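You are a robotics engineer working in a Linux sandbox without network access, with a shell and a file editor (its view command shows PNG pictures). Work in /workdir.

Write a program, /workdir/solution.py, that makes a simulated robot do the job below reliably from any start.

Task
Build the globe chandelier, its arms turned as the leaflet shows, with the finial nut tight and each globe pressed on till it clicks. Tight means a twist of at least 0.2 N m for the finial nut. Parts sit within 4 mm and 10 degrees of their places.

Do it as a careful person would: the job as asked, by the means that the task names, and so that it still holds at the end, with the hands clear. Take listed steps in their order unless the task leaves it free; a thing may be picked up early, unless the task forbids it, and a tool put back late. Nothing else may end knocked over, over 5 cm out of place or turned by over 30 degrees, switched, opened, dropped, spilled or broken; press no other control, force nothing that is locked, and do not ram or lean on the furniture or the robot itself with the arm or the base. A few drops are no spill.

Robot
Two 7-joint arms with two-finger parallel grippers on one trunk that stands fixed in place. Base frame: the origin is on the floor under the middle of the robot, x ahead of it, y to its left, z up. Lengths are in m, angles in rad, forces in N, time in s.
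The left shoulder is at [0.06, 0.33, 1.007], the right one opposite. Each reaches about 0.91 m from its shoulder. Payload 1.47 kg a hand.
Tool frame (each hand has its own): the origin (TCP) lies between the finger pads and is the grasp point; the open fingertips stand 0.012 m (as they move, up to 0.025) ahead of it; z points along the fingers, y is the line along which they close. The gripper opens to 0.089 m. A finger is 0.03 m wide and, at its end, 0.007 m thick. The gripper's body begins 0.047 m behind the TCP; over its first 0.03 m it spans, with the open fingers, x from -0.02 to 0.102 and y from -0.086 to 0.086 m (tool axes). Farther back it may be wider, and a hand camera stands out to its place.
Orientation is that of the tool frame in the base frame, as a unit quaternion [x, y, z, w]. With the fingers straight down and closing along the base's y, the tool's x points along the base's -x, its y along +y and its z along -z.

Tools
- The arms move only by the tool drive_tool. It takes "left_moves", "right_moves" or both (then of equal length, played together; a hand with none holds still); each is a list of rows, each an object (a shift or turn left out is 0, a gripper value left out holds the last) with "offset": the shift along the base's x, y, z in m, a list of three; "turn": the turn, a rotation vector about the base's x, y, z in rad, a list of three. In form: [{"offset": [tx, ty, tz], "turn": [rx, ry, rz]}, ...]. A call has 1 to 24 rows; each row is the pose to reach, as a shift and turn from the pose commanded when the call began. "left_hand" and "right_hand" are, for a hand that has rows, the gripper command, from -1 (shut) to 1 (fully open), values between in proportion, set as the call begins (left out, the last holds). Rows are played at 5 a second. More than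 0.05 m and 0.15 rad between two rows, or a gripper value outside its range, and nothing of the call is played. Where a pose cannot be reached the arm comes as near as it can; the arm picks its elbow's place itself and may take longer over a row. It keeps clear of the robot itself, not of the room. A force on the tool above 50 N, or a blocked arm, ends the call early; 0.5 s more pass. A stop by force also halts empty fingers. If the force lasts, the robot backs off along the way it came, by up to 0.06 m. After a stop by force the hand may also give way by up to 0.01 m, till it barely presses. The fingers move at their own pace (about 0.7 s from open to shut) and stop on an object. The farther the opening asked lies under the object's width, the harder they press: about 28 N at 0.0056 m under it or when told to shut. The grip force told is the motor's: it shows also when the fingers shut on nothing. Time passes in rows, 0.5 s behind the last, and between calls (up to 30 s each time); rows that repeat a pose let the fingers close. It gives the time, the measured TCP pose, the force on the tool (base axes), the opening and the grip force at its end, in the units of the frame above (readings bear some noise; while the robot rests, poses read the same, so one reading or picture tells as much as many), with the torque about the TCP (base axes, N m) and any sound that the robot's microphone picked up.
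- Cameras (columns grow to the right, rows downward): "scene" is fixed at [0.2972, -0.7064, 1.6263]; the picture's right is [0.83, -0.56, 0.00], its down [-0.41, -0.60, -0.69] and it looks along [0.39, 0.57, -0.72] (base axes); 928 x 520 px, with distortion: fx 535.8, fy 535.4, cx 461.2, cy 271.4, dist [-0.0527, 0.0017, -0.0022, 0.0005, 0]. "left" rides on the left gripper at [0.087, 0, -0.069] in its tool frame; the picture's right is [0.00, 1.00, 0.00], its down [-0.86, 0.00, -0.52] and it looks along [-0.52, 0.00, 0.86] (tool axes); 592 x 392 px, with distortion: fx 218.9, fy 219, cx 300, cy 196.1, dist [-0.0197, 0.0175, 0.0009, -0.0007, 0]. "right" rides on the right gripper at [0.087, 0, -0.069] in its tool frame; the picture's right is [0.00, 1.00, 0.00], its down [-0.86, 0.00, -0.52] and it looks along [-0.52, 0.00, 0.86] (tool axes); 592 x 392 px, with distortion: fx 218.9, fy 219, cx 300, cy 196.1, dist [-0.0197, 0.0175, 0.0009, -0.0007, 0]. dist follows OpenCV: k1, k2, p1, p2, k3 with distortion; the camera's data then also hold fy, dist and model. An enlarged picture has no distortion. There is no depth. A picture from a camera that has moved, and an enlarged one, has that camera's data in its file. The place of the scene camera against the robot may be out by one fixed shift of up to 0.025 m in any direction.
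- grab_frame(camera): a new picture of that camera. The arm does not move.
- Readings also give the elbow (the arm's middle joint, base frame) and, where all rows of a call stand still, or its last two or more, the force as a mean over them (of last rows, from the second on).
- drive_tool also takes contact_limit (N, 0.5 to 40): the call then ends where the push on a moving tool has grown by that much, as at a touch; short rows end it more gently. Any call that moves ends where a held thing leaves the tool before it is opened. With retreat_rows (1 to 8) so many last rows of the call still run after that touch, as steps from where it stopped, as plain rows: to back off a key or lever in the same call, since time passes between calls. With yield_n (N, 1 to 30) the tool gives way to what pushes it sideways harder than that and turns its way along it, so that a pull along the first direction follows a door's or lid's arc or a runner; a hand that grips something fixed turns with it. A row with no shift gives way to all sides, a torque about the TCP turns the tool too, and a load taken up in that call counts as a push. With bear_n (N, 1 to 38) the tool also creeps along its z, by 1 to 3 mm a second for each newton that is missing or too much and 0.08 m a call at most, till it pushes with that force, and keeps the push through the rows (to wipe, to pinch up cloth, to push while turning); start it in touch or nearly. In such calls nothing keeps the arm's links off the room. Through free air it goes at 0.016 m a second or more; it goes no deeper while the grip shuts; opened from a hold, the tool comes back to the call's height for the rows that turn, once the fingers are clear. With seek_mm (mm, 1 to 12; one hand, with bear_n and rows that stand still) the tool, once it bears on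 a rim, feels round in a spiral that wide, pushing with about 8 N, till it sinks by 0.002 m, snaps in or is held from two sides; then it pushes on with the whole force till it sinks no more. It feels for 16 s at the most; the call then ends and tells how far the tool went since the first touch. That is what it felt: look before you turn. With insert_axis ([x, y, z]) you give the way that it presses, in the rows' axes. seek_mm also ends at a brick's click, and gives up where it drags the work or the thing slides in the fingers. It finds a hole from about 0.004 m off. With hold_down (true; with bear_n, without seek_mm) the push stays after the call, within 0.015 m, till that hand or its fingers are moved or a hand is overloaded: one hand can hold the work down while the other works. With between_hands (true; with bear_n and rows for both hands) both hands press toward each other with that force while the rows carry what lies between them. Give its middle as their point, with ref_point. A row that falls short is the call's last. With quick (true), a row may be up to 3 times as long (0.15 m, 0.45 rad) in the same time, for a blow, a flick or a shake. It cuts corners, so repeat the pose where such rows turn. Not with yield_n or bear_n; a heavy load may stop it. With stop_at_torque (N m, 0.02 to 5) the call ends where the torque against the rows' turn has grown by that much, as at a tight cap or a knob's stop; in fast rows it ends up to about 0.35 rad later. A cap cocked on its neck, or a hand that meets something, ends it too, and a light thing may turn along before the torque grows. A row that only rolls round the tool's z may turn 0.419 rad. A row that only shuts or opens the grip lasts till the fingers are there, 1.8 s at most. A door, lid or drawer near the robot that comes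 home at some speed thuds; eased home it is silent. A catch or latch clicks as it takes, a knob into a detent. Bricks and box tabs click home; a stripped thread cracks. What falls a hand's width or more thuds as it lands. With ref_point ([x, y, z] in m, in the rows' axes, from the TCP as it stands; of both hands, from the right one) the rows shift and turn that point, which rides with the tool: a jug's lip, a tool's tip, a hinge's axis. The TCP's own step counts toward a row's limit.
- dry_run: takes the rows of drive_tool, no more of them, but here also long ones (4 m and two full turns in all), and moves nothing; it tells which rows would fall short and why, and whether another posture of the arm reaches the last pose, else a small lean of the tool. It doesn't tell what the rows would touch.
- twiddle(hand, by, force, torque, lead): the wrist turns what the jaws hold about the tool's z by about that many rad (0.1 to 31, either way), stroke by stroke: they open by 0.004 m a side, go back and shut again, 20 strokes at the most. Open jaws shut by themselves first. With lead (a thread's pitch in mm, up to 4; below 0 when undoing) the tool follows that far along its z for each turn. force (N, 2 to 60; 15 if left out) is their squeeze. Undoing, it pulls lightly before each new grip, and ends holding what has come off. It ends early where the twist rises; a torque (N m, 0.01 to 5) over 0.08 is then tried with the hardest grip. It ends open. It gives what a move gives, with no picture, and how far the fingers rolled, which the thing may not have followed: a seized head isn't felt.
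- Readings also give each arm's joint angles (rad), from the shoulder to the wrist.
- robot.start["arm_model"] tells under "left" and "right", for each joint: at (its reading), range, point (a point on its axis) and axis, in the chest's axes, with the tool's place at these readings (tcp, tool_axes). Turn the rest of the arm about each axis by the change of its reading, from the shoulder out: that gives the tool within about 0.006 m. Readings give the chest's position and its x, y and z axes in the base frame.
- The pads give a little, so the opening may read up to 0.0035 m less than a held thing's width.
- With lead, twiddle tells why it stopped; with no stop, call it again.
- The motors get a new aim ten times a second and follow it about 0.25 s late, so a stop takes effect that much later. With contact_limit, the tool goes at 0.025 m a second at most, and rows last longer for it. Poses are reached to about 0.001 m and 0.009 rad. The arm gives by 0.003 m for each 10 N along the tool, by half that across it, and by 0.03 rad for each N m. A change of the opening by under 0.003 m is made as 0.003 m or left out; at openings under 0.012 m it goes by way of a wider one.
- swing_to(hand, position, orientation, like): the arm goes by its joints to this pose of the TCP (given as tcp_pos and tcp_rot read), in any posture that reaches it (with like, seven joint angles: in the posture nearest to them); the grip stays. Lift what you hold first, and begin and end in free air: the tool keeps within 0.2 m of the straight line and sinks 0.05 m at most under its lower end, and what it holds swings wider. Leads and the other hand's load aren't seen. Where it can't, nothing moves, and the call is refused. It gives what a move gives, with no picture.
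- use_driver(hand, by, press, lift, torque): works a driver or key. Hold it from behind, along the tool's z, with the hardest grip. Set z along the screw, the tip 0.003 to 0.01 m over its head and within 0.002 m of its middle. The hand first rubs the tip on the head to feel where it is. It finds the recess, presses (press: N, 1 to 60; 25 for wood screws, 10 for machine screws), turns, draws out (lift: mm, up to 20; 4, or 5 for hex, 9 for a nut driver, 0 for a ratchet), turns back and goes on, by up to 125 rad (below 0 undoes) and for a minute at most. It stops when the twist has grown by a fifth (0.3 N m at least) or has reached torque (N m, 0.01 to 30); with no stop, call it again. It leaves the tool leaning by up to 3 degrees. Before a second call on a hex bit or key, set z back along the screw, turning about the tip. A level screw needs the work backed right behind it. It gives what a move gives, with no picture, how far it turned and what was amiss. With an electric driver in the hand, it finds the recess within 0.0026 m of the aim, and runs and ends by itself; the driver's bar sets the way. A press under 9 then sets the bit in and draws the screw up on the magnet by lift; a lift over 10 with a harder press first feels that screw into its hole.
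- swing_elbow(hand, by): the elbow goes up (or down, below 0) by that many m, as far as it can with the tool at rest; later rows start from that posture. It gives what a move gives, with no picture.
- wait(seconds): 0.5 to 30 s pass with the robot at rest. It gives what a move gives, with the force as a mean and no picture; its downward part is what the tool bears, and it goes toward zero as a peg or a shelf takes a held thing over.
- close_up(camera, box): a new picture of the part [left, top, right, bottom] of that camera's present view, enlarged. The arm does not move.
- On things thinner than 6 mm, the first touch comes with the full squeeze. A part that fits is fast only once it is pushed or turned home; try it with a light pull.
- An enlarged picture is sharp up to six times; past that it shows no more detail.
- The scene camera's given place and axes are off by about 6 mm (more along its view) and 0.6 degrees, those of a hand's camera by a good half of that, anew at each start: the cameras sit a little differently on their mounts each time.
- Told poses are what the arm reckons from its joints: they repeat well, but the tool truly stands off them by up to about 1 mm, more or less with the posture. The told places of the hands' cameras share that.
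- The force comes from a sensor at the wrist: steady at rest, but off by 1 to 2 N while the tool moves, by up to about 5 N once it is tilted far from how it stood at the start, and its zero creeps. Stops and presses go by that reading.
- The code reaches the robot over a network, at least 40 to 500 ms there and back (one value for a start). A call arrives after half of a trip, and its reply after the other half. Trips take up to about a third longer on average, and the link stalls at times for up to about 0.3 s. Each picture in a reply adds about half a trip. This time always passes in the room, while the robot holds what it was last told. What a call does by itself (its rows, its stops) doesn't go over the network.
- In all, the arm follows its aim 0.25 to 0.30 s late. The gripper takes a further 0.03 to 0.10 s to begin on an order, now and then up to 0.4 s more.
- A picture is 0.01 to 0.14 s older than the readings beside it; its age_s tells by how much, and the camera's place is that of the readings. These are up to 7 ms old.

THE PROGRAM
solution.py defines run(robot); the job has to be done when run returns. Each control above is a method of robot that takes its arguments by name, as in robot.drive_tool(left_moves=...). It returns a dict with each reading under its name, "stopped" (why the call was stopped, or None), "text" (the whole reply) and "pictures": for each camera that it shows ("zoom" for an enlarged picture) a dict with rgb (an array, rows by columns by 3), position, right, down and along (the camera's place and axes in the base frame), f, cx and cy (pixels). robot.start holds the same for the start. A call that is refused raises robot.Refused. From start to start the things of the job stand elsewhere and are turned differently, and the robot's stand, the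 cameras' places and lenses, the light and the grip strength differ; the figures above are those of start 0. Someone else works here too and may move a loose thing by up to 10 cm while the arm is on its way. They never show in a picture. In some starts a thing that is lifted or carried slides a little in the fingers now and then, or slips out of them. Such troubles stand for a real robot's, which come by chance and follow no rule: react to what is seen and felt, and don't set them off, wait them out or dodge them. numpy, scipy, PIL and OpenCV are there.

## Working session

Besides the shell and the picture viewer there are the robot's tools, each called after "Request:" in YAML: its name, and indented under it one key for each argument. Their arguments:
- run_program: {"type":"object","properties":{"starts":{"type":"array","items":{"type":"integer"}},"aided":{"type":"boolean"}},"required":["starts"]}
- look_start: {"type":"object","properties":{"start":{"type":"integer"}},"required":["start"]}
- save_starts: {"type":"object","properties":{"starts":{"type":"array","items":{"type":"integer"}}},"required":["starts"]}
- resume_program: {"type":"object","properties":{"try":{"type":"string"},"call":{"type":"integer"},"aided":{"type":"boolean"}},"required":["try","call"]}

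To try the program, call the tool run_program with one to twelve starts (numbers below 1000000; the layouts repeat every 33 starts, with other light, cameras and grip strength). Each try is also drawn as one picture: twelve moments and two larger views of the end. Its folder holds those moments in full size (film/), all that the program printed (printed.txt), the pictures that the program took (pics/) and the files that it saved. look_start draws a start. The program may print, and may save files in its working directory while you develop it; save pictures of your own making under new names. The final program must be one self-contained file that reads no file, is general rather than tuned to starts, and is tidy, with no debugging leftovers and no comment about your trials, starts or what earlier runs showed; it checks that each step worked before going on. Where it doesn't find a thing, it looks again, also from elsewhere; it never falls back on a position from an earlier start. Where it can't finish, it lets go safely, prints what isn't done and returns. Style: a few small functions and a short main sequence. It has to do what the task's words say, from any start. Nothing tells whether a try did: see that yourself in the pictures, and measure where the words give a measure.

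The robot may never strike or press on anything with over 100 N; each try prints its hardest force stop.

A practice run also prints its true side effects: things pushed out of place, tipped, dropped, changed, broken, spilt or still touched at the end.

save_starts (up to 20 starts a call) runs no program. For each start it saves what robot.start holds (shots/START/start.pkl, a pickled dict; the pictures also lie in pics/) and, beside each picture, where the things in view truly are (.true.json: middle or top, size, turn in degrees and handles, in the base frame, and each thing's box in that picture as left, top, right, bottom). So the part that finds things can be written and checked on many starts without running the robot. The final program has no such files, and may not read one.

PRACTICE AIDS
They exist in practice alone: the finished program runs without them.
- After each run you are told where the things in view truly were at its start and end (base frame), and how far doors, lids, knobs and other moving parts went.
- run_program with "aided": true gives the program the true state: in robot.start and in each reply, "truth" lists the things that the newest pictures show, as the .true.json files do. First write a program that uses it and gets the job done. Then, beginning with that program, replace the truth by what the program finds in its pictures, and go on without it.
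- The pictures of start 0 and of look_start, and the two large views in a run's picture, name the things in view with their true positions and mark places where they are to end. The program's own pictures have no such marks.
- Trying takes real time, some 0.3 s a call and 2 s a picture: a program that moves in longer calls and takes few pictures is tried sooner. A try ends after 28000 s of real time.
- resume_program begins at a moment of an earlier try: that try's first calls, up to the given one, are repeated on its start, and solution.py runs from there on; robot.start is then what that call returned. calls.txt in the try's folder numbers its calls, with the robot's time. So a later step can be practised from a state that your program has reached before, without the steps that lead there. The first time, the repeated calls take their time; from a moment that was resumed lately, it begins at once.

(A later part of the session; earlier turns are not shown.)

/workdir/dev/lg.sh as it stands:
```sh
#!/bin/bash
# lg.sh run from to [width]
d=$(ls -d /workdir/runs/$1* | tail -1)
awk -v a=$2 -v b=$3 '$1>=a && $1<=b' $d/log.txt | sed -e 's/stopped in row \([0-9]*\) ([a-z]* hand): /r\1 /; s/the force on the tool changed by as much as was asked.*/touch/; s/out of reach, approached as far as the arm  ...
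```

```bash
cd /workdir && dev/lg.sh 014_start6 78 130 190 | grep -v "FAIL\|park\|travel<find"; echo; dev/lg.sh 014_start6 322 340 200| grep -v "park"; echo; dev/lg.sh 014_start4 296 314 190
```

```text
78 117s l travel<look_past_load [ 0.5382 -0.0856 1.0144] y-80 l0.0 F [-0.2,-0.1,-2.2] T [0.19,0.0,0.0] g 0.0119 q 0.7 0.6 2.5 
79 118s l travel<look_past_load [ 0.5386 -0.0855 0.9738] y-80 l0.0 F [0.0,0.0,-2.3] T [0.17,0.04,0.01] g 0.0119 q 0.7 0.6 2.5 
81 118s FIT sight stem [80,81] (0.5798 -0.0480 0.7404 y100.2 r0.0 p-0.0) q0.90 d [-0.2 -1.9 0.4] truth [0.58,-0.048] z0.740 y-80 t0
83 118s FIT check_hold long arm [82,83] (0.5520 -0.1642 0.9422 y-80.1 r-0.1 p2.7) q0.88 d [-0.3 -0.1 -4.2] truth [0.553,-0.166] z0.932 y-80 t3
83 118s FIT check_hold long arm [82,83] (0.5520 -0.1642 0.9422 y-80.1 r-0.1 p2.7) q0.88 d [ 0.1 -0.1 -0. ] truth [0.553,-0.166] z0.932 y-80 t3
83 118s FIT check_hold long arm [82,83] (0.5520 -0.1642 0.9422 y-80.1 r-0.2 p2.7) q0.86 d [ 0.3 -0.1 4.2] truth [0.553,-0.166] z0.932 y-80 t3
84 123s l lower<put_on [0.566 0.0312 0.9636] y-80 l2.6 F [-0.2,-0.1,-2.2] T [0.2,0.0,0.01] g 0.0119 q 0.5 0.4 2.3 
85 125s l lower<put_on [0.5658 0.0324 0.9453] y-80 l2.7 F [-0.7,1.3,-1.9] T [0.19,0.04,-0.02] g 0.0119 q 0.5 0.4 2.2 STOP r7 touch
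86 126s l lower<put_on [0.5658 0.0322 0.9456] y-80 l2.9 F [-0.6,2.1,-1.1] T [0.11,0.0,0.0] g 0.0119 q 0.5 0.4 2.2 STOP r2 touch
87 128s l lower<put_on [0.5662 0.031 0.9626] y-80 l2.9 F [-0.1,-0.1,-2.4] T [0.2,0.01,0.0] g 0.0119 q 0.5 0.4 2.2 
87 128s PRINT trouble: the long arm did not go on
91 141s l travel<look_past_load [0.5191 0.0323 1.0195] y-143 l0.1 F [0.0,0.1,-2.1] T [0.07,-0.12,0.02] g 0.0119 q 0.5 0.2 1.2 
92 144s l travel<look_past_load [ 0.5406 -0.0843 1.0145] y-80 l0.2 F [-0.2,0.2,-2.3] T [0.15,-0.02,0.01] g 0.0119 q 0.7 0.6 2.5 
93 146s l travel<look_past_load [ 0.541 -0.086 0.9728] y-80 l0.1 F [-0.1,0.0,-2.5] T [0.18,0.01,0.01] g 0.0119 q 0.7 0.6 2.5 
95 146s FIT sight stem [94,95] (0.5801 -0.0483 0.7405 y100.2 r0.0 p-0.0) q0.90 d [-0.4 -0.2 0.5] truth [0.58,-0.048] z0.740 y-80 t0
97 146s FIT check_hold long arm [96,97] (0.5552 -0.1650 0.9419 y-79.7 r-0.1 p2.8) q0.85 d [0.4 0.1 0.9] truth [0.556,-0.166] z0.932 y-80 t3
97 146s FIT check_hold long arm [96,97] (0.5552 -0.1650 0.9419 y-79.7 r-0.1 p2.8) q0.84 d [0.6 0.1 5.1] truth [0.556,-0.166] z0.932 y-80 t3
98 151s l lower<put_on [0.5653 0.0313 0.9633] y-80 l2.7 F [-0.1,-0.1,-2.3] T [0.18,0.01,0.01] g 0.0119 q 0.5 0.4 2.3 
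99 153s l lower<put_on [0.5659 0.0322 0.9461] y-80 l2.7 F [-0.8,1.2,-1.8] T [0.16,-0.01,-0.02] g 0.0119 q 0.5 0.4 2.2 STOP r7 touch
100 155s l lower<put_on [0.5658 0.0323 0.9459] y-80 l2.9 F [-0.3,0.2,-2.1] T [0.19,-0.01,0.0] g 0.0119 q 0.5 0.4 2.2 STOP r3 touch
101 156s l lower<put_on [0.5659 0.0318 0.962 ] y-80 l2.5 F [-0.1,0.0,-2.4] T [0.18,-0.01,0.0] g 0.0119 q 0.5 0.4 2.3 
101 156s PRINT trouble: the long arm did not go on
102 157s l travel<set_down [0.5658 0.0311 1.0143] y-80 l2.6 F [0.0,-0.2,-2.4] T [0.22,0.02,0.01] g 0.0119 q 0.5 0.4 2.3 
103 162s l travel<set_down [0.5916 0.1985 1.0151] y107 l1.1 F [-0.3,0.5,-2.5] T [-0.19,-0.11,0.0] g 0.0119 q 0.1 0.2 -1.0 
104 166s l travel<set_down [0.6071 0.3045 1.0147] y-3 l0.5 F [-0.2,0.1,-2.1] T [0.01,0.13,0.0] g 0.0119 q -0.3 0.3 -3.1 
105 169s l travel<set_down [0.6075 0.306 0.8002] y-3 l0.2 F [-0.3,0.0,-2.2] T [0.02,0.12,0.01] g 0.0119 q -0.3 0.5 -3.0 
106 171s l set_down<stand_clear [0.6082 0.3058 0.7913] y-3 l0.4 F [-0.6,0.4,-1.4] T [-0.05,-0.02,0.0] g 0.0119 q -0.3 0.5 -3.0 STOP r6 touch
107 172s l grip<release [0.6081 0.3057 0.7916] y-3 l0.4 F [-0.2,0.0,0.0] T [0.01,-0.04,0.01] g 0.0357 q -0.3 0.5 -3.0 
108 173s l set_down<stand_clear [0.6069 0.3055 0.8712] y-3 l0.2 F [-0.2,0.1,-0.1] T [0.0,-0.03,0.0] g 0.0357 q -0.3 0.4 -3.0 
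112 182s l grip<release [0.4603 0.36 1.0298] y45 l0.1 F [-0.2,0.1,-0.1] T [-0.01,-0.03,0.01] g 0.0887 q -0.0 -0.3 -2.4 
114 183s SPOT long arm ['0.672 0.400 12','0.696 0.300 -3','0.742 0.298 -3','0.834 0.296 0']
124 192s SPOT long arm ['0.666 0.400 15','0.674 0.170 -9','0.716 0.412 15','0.678 0.300 0']

322 498s r travel<look_past_load [ 0.5852 -0.0786 0.9755] y-80 l0.2 F [0.2,0.2,-1.1] T [0.01,0.05,0.01] g 0.0265 q 0.4 0.4 -1.3 
324 498s FIT sight stem [323,324] (0.5787 -0.0463 0.7413 y100.5 r-0.0 p-0.0) q0.67 d [3.2 0.5 1.3] truth [0.58,-0.048] z0.740 y-80 t0
325 498s FIT check_hold finial nut [325] (0.5847 -0.0777 0.9465 y-79.5 r0.3 p0.3) q0.90 d [-1. -0.8 0.4] truth [0.586,-0.08] z0.945 y-89 t0
326 501s r lower<put_on [ 0.5796 -0.048 0.9656] y-79 l0.3 F [0.3,0.2,-0.9] T [-0.01,0.06,0.0] g 0.0265 q 0.4 0.4 -1.2 
327 502s r lower<put_on [ 0.5801 -0.0477 0.9608] y-79 l0.3 F [0.2,0.1,-0.1] T [0.02,0.04,0.01] g 0.0265 q 0.4 0.4 -1.2 STOP r4 touch
328 504s r lower<put_on [ 0.5797 -0.0478 0.9608] y-79 l0.1 F [0.5,-0.2,0.1] T [0.06,0.06,0.01] g 0.0265 q 0.4 0.4 -1.2 STOP r3 touch
329 505s r lower<put_on [ 0.5786 -0.0473 0.9645] y-80 l0.6 F [0.2,0.2,-1.0] T [0.01,0.08,0.01] g 0.0265 q 0.4 0.4 -1.2 
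329 505s PRINT trouble: the finial nut did not go on
332 512s r travel<look_past_load [ 0.5843 -0.0746 1.0151] y-79 l0.1 F [0.5,-0.1,-0.7] T [0.04,0.09,0.01] g 0.0265 q 0.4 0.4 -1.3 
333 513s r travel<look_past_load [ 0.5842 -0.0759 0.976 ] y-79 l0.1 F [0.5,0.0,-0.8] T [0.02,0.09,0.01] g 0.0265 q 0.4 0.4 -1.3 
335 513s FIT sight stem [334,335] (0.5788 -0.0463 0.7410 y100.6 r-0.0 p-0.0) q0.66 d [-0. -0.1 1. ] truth [0.58,-0.048] z0.740 y-80 t0
336 513s FIT check_hold finial nut [336] (0.5832 -0.0747 0.9465 y-79.2 r0.3 p0.3) q0.97 d [-0.4 -0.4 -0.5] truth [0.585,-0.077] z0.945 y-89 t1
337 515s r lower<put_on [ 0.5795 -0.0468 0.9654] y-79 l0.5 F [0.3,0.0,-0.8] T [0.04,0.07,0.01] g 0.0265 q 0.4 0.4 -1.2 
338 517s r lower<put_on [ 0.579 -0.0466 0.9582] y-79 l0.5 F [-2.0,-0.1,0.7] T [0.03,0.07,0.0] g 0.0265 q 0.4 0.4 -1.2 STOP r5 touch
339 518s r lower<put_on [ 0.579 -0.0466 0.9582] y-79 l0.5 F [-2.3,0.5,0.7] T [0.01,0.1,-0.01] g 0.0265 q 0.4 0.4 -1.2 STOP r3 touch
340 580s r tighten<put_on [ 0.5788 -0.047 0.9538] y40 l0.1 F [0.5,0.0,-0.1] T [0.02,0.09,0.01] g 0.0408 q 0.7 0.4 2.9 {'fingers rolled': 19.897,'strokes': 7}

296 629s r take<pick_up [ 0.7388 -0.2523 0.832 ] y90 l0.1 F [-0.9,0.0,-0.1] T [0.01,-0.15,-0.01] g 0.066 q 0.4 1.0 1.5 
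297 632s r take<pick_up [ 0.7393 -0.252 0.781 ] y90 l0.3 F [-0.9,0.0,-0.7] T [0.0,-0.15,0.0] g 0.066 q 0.4 1.0 1.5 
298 634s r grip<take [ 0.7395 -0.2523 0.7814] y90 l0.3 F [-1.2,-0.3,-0.9] T [0.05,-0.17,0.0] g 0.0532 q 0.4 1.0 1.5 
299 636s r take<pick_up [ 0.7388 -0.2525 0.8611] y90 l0.3 F [-0.8,-0.5,-1.2] T [0.08,-0.13,0.0] g 0.0532 q 0.4 0.9 1.5 
300 638s r travel<look_past_load [ 0.7137 -0.2556 1.0153] y90 l0.3 F [-0.6,0.1,-1.0] T [-0.01,-0.1,0.0] g 0.0532 q 0.3 0.8 1.6 
301 643s r travel<look_past_load [ 0.5677 -0.0938 1.0144] y-98 l0.4 F [-1.1,-0.6,-1.1] T [0.09,-0.16,0.0] g 0.0532 q 0.5 0.3 -1.0 
302 645s r travel<look_past_load [ 0.5017 -0.0196 1.0148] y-20 l0.2 F [-0.8,-0.2,-1.5] T [0.03,-0.14,0.0] g 0.0532 q 0.5 0.2 -2.2 
303 647s r travel<look_past_load [ 0.502 -0.0196 0.938 ] y-19 l0.3 F [-1.1,-0.2,-1.2] T [0.05,-0.16,0.0] g 0.0532 q 0.5 0.3 -2.2 
304 647s FIT sight socket [304] (0.4740 -0.0077 0.8503 y-19.5 r-0.0 p0.0) q0.86 d [-0.5 2.4 0.3] 
305 647s FIT check_hold globe [305] (0.5026 -0.0191 0.9081 y-19.5 r0.6 p0.1) q0.44 FAIL d [ 0.3 -0.1 0.5] truth [0.503,-0.02] z0.906 y161 t1
305 647s PRINT trouble: the globe does not sit right in the fingers
306 649s r travel<park [ 0.5021 -0.0195 1.0147] y-19 l0.3 F [-0.9,-0.2,-1.2] T [0.03,-0.15,0.0] g 0.0532 q 0.5 0.2 -2.2 
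307 651s r travel<park [ 0.4599 -0.3602 1.0295] y-45 l0.4 F [-0.8,-0.1,-1.2] T [0.02,-0.14,0.01] g 0.0532 q 0.2 -0.3 -2.4 
308 654s r travel<look_past_load [ 0.5017 -0.0199 1.0149] y-20 l0.3 F [-0.9,-0.6,-1.4] T [0.08,-0.17,0.0] g 0.0532 q 0.5 0.2 -2.2 
309 655s r travel<look_past_load [ 0.5022 -0.0201 0.9386] y-20 l0.3 F [-1.3,-0.1,-1.0] T [0.03,-0.2,0.0] g 0.0532 q 0.5 0.3 -2.2 
310 655s FIT sight socket [310] (0.4738 -0.0076 0.8502 y-19.5 r-0.0 p0.0) q0.88 d [-0.6 2.4 0.2] 
311 655s FIT check_hold globe [311] (0.5022 -0.0204 0.9082 y-19.6 r0.4 p0.2) q0.98 d [ 0.1 -1. -0. ] truth [0.503,-0.02] z0.907 y160 t1
312 657s r lower<put_on [ 0.4735 -0.007 0.9268] y-20 l0.5 F [-1.3,0.0,-1.2] T [0.02,-0.21,0.0] g 0.0532 q 0.5 0.2 -2.1 
313 659s r lower<put_on [ 0.4734 -0.007 0.9064] y-20 l0.5 F [-1.6,0.5,-0.4] T [0.04,-0.12,0.0] g 0.0532 q 0.5 0.2 -2.1 STOP r7 touch
314 660s r lower<put_on [ 0.4735 -0.0069 0.9064] y-20 l0.5 F [-1.6,0.0,-0.1] T [0.05,-0.12,0.0] g 0.0532 q 0.5 0.2 -2.1 STOP r1 touch
```

```bash
cd /workdir && for s in 0 1 2 4 5 6; do echo == $s; grep -h "left the tool" runs/014_start$s/log.txt | sed 's/  */ /g' | cut -c1-75; done; echo; for s in 0 2 5 6; do grep -h "lower<put_on" runs/014_start$s/log.txt | tail -18 | sed -E 's/  +/ /g; s/^([0-9]+) [0-9]+s r lower<put_on//; s/ y.* F/ F/; s/ T \[.*\] g/ g/; s/ q .*STOP.*/ S/; s/ q .*//' | tr '\n' '|' ; echo; echo; done; dev/lg.sh 014_start0 533 566 170 | grep -v park
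```

```text
== 0
73 125s l take<pick_up [0.6088 0.3184 0.8458] y-2 l0.1 F [-0.6, -0.7, 0.1] 
93 158s l travel<look_past_load [0.6081 0.3175 0.9577] y-2 l0.2 F [-0.1, -0
177 324s l take<pick_up [0.6661 0.419 0.8214] y7 l0.3 F [-0.6, -1.0, 0.6] T
== 1
134 214s l travel<look_past_load [0.6264 0.4257 0.8758] y-11 l0.3 F [0.1, -
== 2
== 4
== 5
== 6

 [0.5516 0.0973 0.8739] F [0.0, 0.6, -0.8] g 0.0526| [0.5517 0.0982 0.8549] F [-0.7, 0.9, -0.1] g 0.0526 S| [0.5517 0.098 0.8548] F [-0.2, 0.9, 0.4] g 0.0526 S| [ 0.5979 -0.1974 0.8766] F [0.3, 0.6, -0.9] g 0.053| [ 0.5977 -0.1975 0.8561] F [-0.4, -0.2, 0.3] g 0.053 S| [ 0.5978 -0.1975 0.8561] F [-0.5, 0.1, 0.3] g 0.053 S| [ 0.4681 -0.0069 0.9244] F [0.2, 0.7, -0.8] g 0.0523| [ 0.4681 -0.0061 0.9044] F [-0.6, 0.4, 0.2] g 0.0523 S| [ 0.4681 -0.0059 0.9044] F [-0.5, 0.5, 0.0] g 0.0523 S| [ 0.6799 -0.0921 0.9259] F [-0.1, 0.5, -1.0] g 0.053| [ 0.6808 -0.0926 0.9064] F [-0.2, 0.6, 0.2] g 0.053 S| [ 0.6811 -0.0926 0.9061] F [-0.5, -0.5, 4.1] g 0.053| [ 0.5105 -0.0965 0.9771] F [-0.1, 0.8, -0.9] g 0.0526| [ 0.5106 -0.097 0.9564] F [-0.7, 0.3, 0.1] g 0.0526 S| [ 0.5106 -0.097 0.9563] F [-0.7, 0.1, 0.3] g 0.0526 S| [ 0.6377 -0.0017 0.9756] F [-0.2, 0.6, -1.4] g 0.0526| [ 0.6374 -0.0013 0.9565] F [-0.1, 0.8, 0.2] g 0.0526 S| [ 0.6379 -0.0011 0.9563] F [-0.7, 0.5, 4.3] g 0.0526|

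 [0.5437 0.0962 0.8771] F [-0.4, -0.7, -0.7] g 0.0528| [0.5434 0.0973 0.8555] F [-2.1, -1.4, 3.5] g 0.0528| [0.5435 0.0974 0.8554] F [-2.4, -1.6, 7.7] g 0.0528| [ 0.5945 -0.1979 0.8766] F [-0.2, -0.7, -1.1] g 0.0532| [ 0.595 -0.1986 0.8562] F [-0.6, -0.2, 0.2] g 0.0532 S| [ 0.595 -0.1985 0.8561] F [-0.8, -1.4, 3.9] g 0.0532| [ 0.461 -0.0126 0.9272] F [-0.7, -1.1, -1.0] g 0.0532| [ 0.4605 -0.0111 0.9068] F [-0.7, -0.9, -0.3] g 0.0532 S| [ 0.4606 -0.0108 0.9066] F [-2.7, -0.9, 4.1] g 0.0532| [ 0.6771 -0.0892 0.9255] F [0.0, -1.1, -0.6] g 0.0532| [ 0.6783 -0.0894 0.906 ] F [-1.2, -0.7, 4.1] g 0.0532| [ 0.6785 -0.0892 0.9059] F [-1.9, -1.5, 8.4] g 0.0532| [ 0.5073 -0.1016 0.9763] F [-0.5, -0.3, -1.0] g 0.0528| [ 0.5077 -0.1015 0.9564] F [-0.4, -0.7, 0.2] g 0.0528 S| [ 0.5077 -0.1014 0.9564] F [-0.4, -0.6, 0.9] g 0.0528 S| [0.6306 0.0005 0.9778] F [-0.6, -0.9, -0.7] g 0.0532| [0.6308 0.0008 0.9569] F [-0.6, -1.2, 3.3] g 0.0532| [0.6312 0.0011 0.9568] F [-1.0, -2.0, 6.8] g 0.0532|

 [0.5421 0.0977 0.8765] F [-0.3, 0.0, -0.5] g 0.0533| [0.5422 0.0976 0.8565] F [-0.2, -0.2, 0.3] g 0.0533 S| [0.5425 0.0978 0.8563] F [-1.7, -1.8, 4.3] g 0.0533| [ 0.5974 -0.1985 0.8762] F [0.0, -0.4, -0.3] g 0.0533| [ 0.5976 -0.1995 0.8557] F [0.0, -0.4, 0.7] g 0.0533 S| [ 0.5978 -0.1994 0.8556] F [-1.9, -0.8, 5.1] g 0.0533| [ 0.4607 -0.0115 0.9255] F [-0.1, -0.3, -0.4] g 0.0533| [ 0.4606 -0.0114 0.9056] F [-2.6, 0.6, 1.2] g 0.0533 S| [ 0.4607 -0.0112 0.9055] F [-2.7, 0.4, 1.3] g 0.0533 S| [ 0.6778 -0.0905 0.9276] F [0.2, -0.1, -0.6] g 0.0533| [ 0.6782 -0.0903 0.9066] F [0.3, -0.4, 0.5] g 0.0533 S| [ 0.6785 -0.0901 0.9065] F [-0.4, -1.3, 4.0] g 0.0533| [ 0.5067 -0.1022 0.9756] F [-0.1, -0.1, -0.4] g 0.0533| [ 0.507 -0.1021 0.9563] F [0.1, -0.5, 0.2] g 0.0533 S| [ 0.507 -0.1019 0.9562] F [-0.5, -0.6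, 0.7] g 0.0533 S| [0.6319 0.0011 0.9769] F [0.0, -0.3, -0.6] g 0.0533| [0.6316 0.0015 0.9557] F [-0.1, -0.2, 0.6] g 0.0533 S| [0.6318 0.0017 0.9556] F [-0.5, -0.6, 5.0] g 0.0533|

 [0.5525 0.1009 0.8752] F [0.2, -0.1, -0.9] g 0.053| [0.5525 0.1018 0.8572] F [0.3, 0.0, 0.7] g 0.053 S| [0.5525 0.1019 0.8572] F [0.2, -0.4, 0.8] g 0.053 S| [ 0.6053 -0.1948 0.8771] F [0.4, -0.5, -0.5] g 0.053| [ 0.6058 -0.1947 0.8564] F [0.4, -0.3, 0.4] g 0.053 S| [ 0.606 -0.1946 0.8563] F [0.1, -0.3, 0.8] g 0.053 S| [ 0.4706 -0.009 0.9262] F [0.3, -0.2, -0.5] g 0.0527| [ 0.4699 -0.0087 0.9064] F [0.5, -0.1, 0.4] g 0.0527 S| [ 0.47 -0.0085 0.9063] F [0.1, -0.4, 0.6] g 0.0527 S| [ 0.6882 -0.086 0.9279] F [0.3, -0.2, -0.4] g 0.0527| [ 0.6888 -0.0862 0.9065] F [-0.3, -0.6, 3.6] g 0.0527| [ 0.6891 -0.086 0.9064] F [-1.7, -1.1, 7.5] g 0.0527| [ 0.5168 -0.0983 0.9771] F [-0.1, -0.5, -0.4] g 0.053| [ 0.517 -0.0984 0.9567] F [-0.3, -0.4, 0.8] g 0.053 S| [ 0.517 -0.0983 0.9566] F [-1.8, -1.2, 4.9] g 0.053| [0.6405 0.0049 0.9776] F [0.2, -0.5, -0.8] g 0.053| [0.6402 0.0044 0.9563] F [0.4, -0.7, 3.7] g 0.053| [0.6404 0.0045 0.9562] F [-0.1, -0.9, 6.6] g 0.053|

533 1181s l travel<touch_globe [0.5512 0.1009 1.0144] y-81 l0.2 F [-0.6,-0.8,1.6] T [0.12,-0.11,0.0] g 0.0 q 0.3 0.2 2.2 
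534 1183s l travel<touch_globe [0.551 0.1007 0.9151] y-81 l0.2 F [-0.9,-1.2,1.2] T [0.19,-0.16,0.0] g 0.0 q 0.3 0.3 2.2 
535 1186s l touch_globe<press_globes [0.551 0.1011 0.9003] y-81 l0.2 F [-1.0,-1.1,1.9] T [0.2,-0.13,0.0] g 0.0 q 0.3 0.3 2.2 STOP r10 touch
535 1186s PRINT stands 0.00029999999999996696
536 1187s r grip<release [ 0.4601 -0.36 1.0303] y-45 l0.0 F [-0.2,0.9,-0.6] T [-0.14,-0.01,0.01] g 0.0 q 0.2 -0.3 -2.4 
537 1192s r travel<touch_globe [ 0.5721 -0.227 1.0176] y139 l0.2 F [0.0,0.8,-0.2] T [-0.11,0.02,0.01] g 0.0 q 0.2 0.2 0.9 
538 1194s r travel<touch_globe [ 0.5978 -0.1969 1.0148] y99 l0.2 F [-0.6,0.9,-0.6] T [-0.14,-0.07,0.01] g 0.0 q 0.3 0.3 1.6 
539 1196s r travel<touch_globe [ 0.5977 -0.1963 0.9153] y99 l0.2 F [0.0,0.9,0.1] T [-0.13,0.02,0.02] g 0.0 q 0.3 0.3 1.6 
540 1199s r touch_globe<press_globes [ 0.5979 -0.1966 0.9008] y99 l0.2 F [-0.2,1.0,0.3] T [-0.16,-0.03,0.02] g 0.0 q 0.3 0.3 1.6 STOP r10 touch
540 1199s PRINT stands 0.0008000000000000229
541 1200s l press_globes [0.5515 0.1008 0.9002] y-81 l0.2 F [-2.5,-0.1,7.2] T [0.19,-0.04,0.0] g 0.0 q 0.3 0.3 2.2 
542 1201s r press_globe<press_globes [ 0.598 -0.1965 0.9008] y99 l0.2 F [-0.5,0.8,2.2] T [-0.14,0.01,0.02] g 0.0 q 0.3 0.3 1.6 
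543 1202s r press_globe<press_globes [ 0.5982 -0.1967 0.9007] y99 l0.4 F [-1.1,1.1,5.0] T [-0.14,0.04,0.02] g 0.0 q 0.3 0.3 1.6 
544 1203s r press_globe<press_globes [ 0.5981 -0.1967 0.9006] y99 l0.4 F [-1.2,0.5,7.6] T [-0.16,0.05,0.02] g 0.0 q 0.3 0.3 1.6 
545 1204s r press_globe<press_globes [ 0.5986 -0.1965 0.9006] y99 l0.5 F [-3.2,0.1,11.0] T [-0.18,0.08,0.01] g 0.0 q 0.3 0.3 1.6 
546 1206s r press_globe<press_globes [ 0.599 -0.1963 0.9004] y99 l0.5 F [-3.4,0.0,13.5] T [-0.18,0.12,0.01] g 0.0 q 0.3 0.3 1.6 
547 1207s r press_globe<press_globes [ 0.6 -0.1958 0.9001] y99 l0.6 F [-3.3,0.4,14.7] T [-0.18,0.14,0.0] g 0.0 q 0.3 0.3 1.6 
548 1208s r press_globe<press_globes [ 0.5994 -0.1962 0.8996] y99 l0.7 F [-4.3,-1.0,17.5] T [-0.16,0.11,0.05] g 0.0 q 0.3 0.3 1.6 {'heard': 'snap'}
549 1209s r press_globe<press_globes [ 0.5986 -0.1965 0.8996] y99 l0.3 F [-1.7,0.1,7.0] T [-0.11,-0.01,0.03] g 0.0 q 0.3 0.3 1.6 
550 1210s l press_globe<press_globes [0.5519 0.1004 0.9001] y-81 l0.1 F [-3.6,0.3,10.1] T [0.24,-0.01,-0.01] g 0.0 q 0.3 0.3 2.2 
551 1211s l press_globe<press_globes [0.5521 0.1003 0.9 ] y-81 l0.3 F [-3.7,0.2,13.1] T [0.27,0.02,-0.01] g 0.0 q 0.3 0.3 2.2 
552 1212s l press_globe<press_globes [0.5532 0.1003 0.8997] y-81 l0.4 F [-3.9,0.4,14.6] T [0.32,-0.08,0.0] g 0.0 q 0.3 0.3 2.2 
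553 1213s l press_globe<press_globes [0.5534 0.1002 0.8995] y-81 l0.5 F [-4.2,1.3,17.1] T [0.3,-0.02,-0.01] g 0.0 q 0.3 0.3 2.2 
554 1214s l press_globe<press_globes [0.5527 0.1006 0.8989] y-81 l0.4 F [-6.6,2.9,20.5] T [0.33,0.13,-0.05] g 0.0 q 0.3 0.3 2.2 {'heard': 'snap'}
555 1216s l press_globe<press_globes [0.5524 0.1008 0.899 ] y-81 l0.4 F [-3.6,1.2,14.9] T [0.3,0.01,-0.04] g 0.0 q 0.3 0.3 2.2 
555 1216s PRINT click True True
556 1217s l press_globes [0.5512 0.1011 0.9107] y-81 l0.1 F [-0.6,-1.3,1.0] T [0.22,-0.12,0.0] g 0.0 q 0.3 0.3 2.2 
557 1219s r press_globes [ 0.5975 -0.1967 0.9148] y99 l0.2 F [-0.1,0.9,-0.4] T [-0.15,0.0,0.0] g 0.0 q 0.3 0.3 1.6 
558 1220s l grip<release [0.5514 0.1011 0.9104] y-81 l0.2 F [-0.7,-1.5,1.0] T [0.25,-0.13,0.0] g 0.0 q 0.3 0.3 2.2 
559 1221s l travel<touch_globe [0.551 0.1013 1.015 ] y-81 l0.1 F [-0.7,-1.3,1.0] T [0.21,-0.12,0.01] g 0.0 q 0.3 0.2 2.2 
560 1223s l travel<touch_globe [0.5509 0.1005 0.9157] y-81 l0.1 F [-0.8,-1.9,1.7] T [0.29,-0.15,-0.01] g 0.0 q 0.3 0.3 2.2 
561 1226s l touch_globe<press_globes [0.5506 0.1004 0.8989] y-81 l0.2 F [-0.9,-1.0,2.0] T [0.19,-0.11,0.0] g 0.0 q 0.3 0.3 2.2 STOP r10 touch
562 1227s r grip<release [ 0.5975 -0.1967 0.9149] y99 l0.2 F [-0.3,0.8,-0.3] T [-0.12,-0.03,0.01] g 0.0 q 0.3 0.3 1.6 
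563 1228s r travel<touch_globe [ 0.5975 -0.1964 1.0147] y99 l0.1 F [-0.4,0.3,-0.4] T [-0.05,-0.04,0.02] g 0.0 q 0.3 0.3 1.6 
564 1230s r travel<touch_globe [ 0.5981 -0.1968 0.9153] y99 l0.0 F [-0.3,0.6,0.1] T [-0.1,-0.02,0.03] g 0.0 q 0.3 0.3 1.6 
565 1233s r touch_globe<press_globes [ 0.5985 -0.1969 0.8997] y99 l0.2 F [-0.4,0.6,0.4] T [-0.11,-0.03,0.02] g 0.0 q 0.3 0.3 1.6 STOP r10 touch
565 1233s PRINT stands -0.0010999999999999899 -0.00029999999999996696
```

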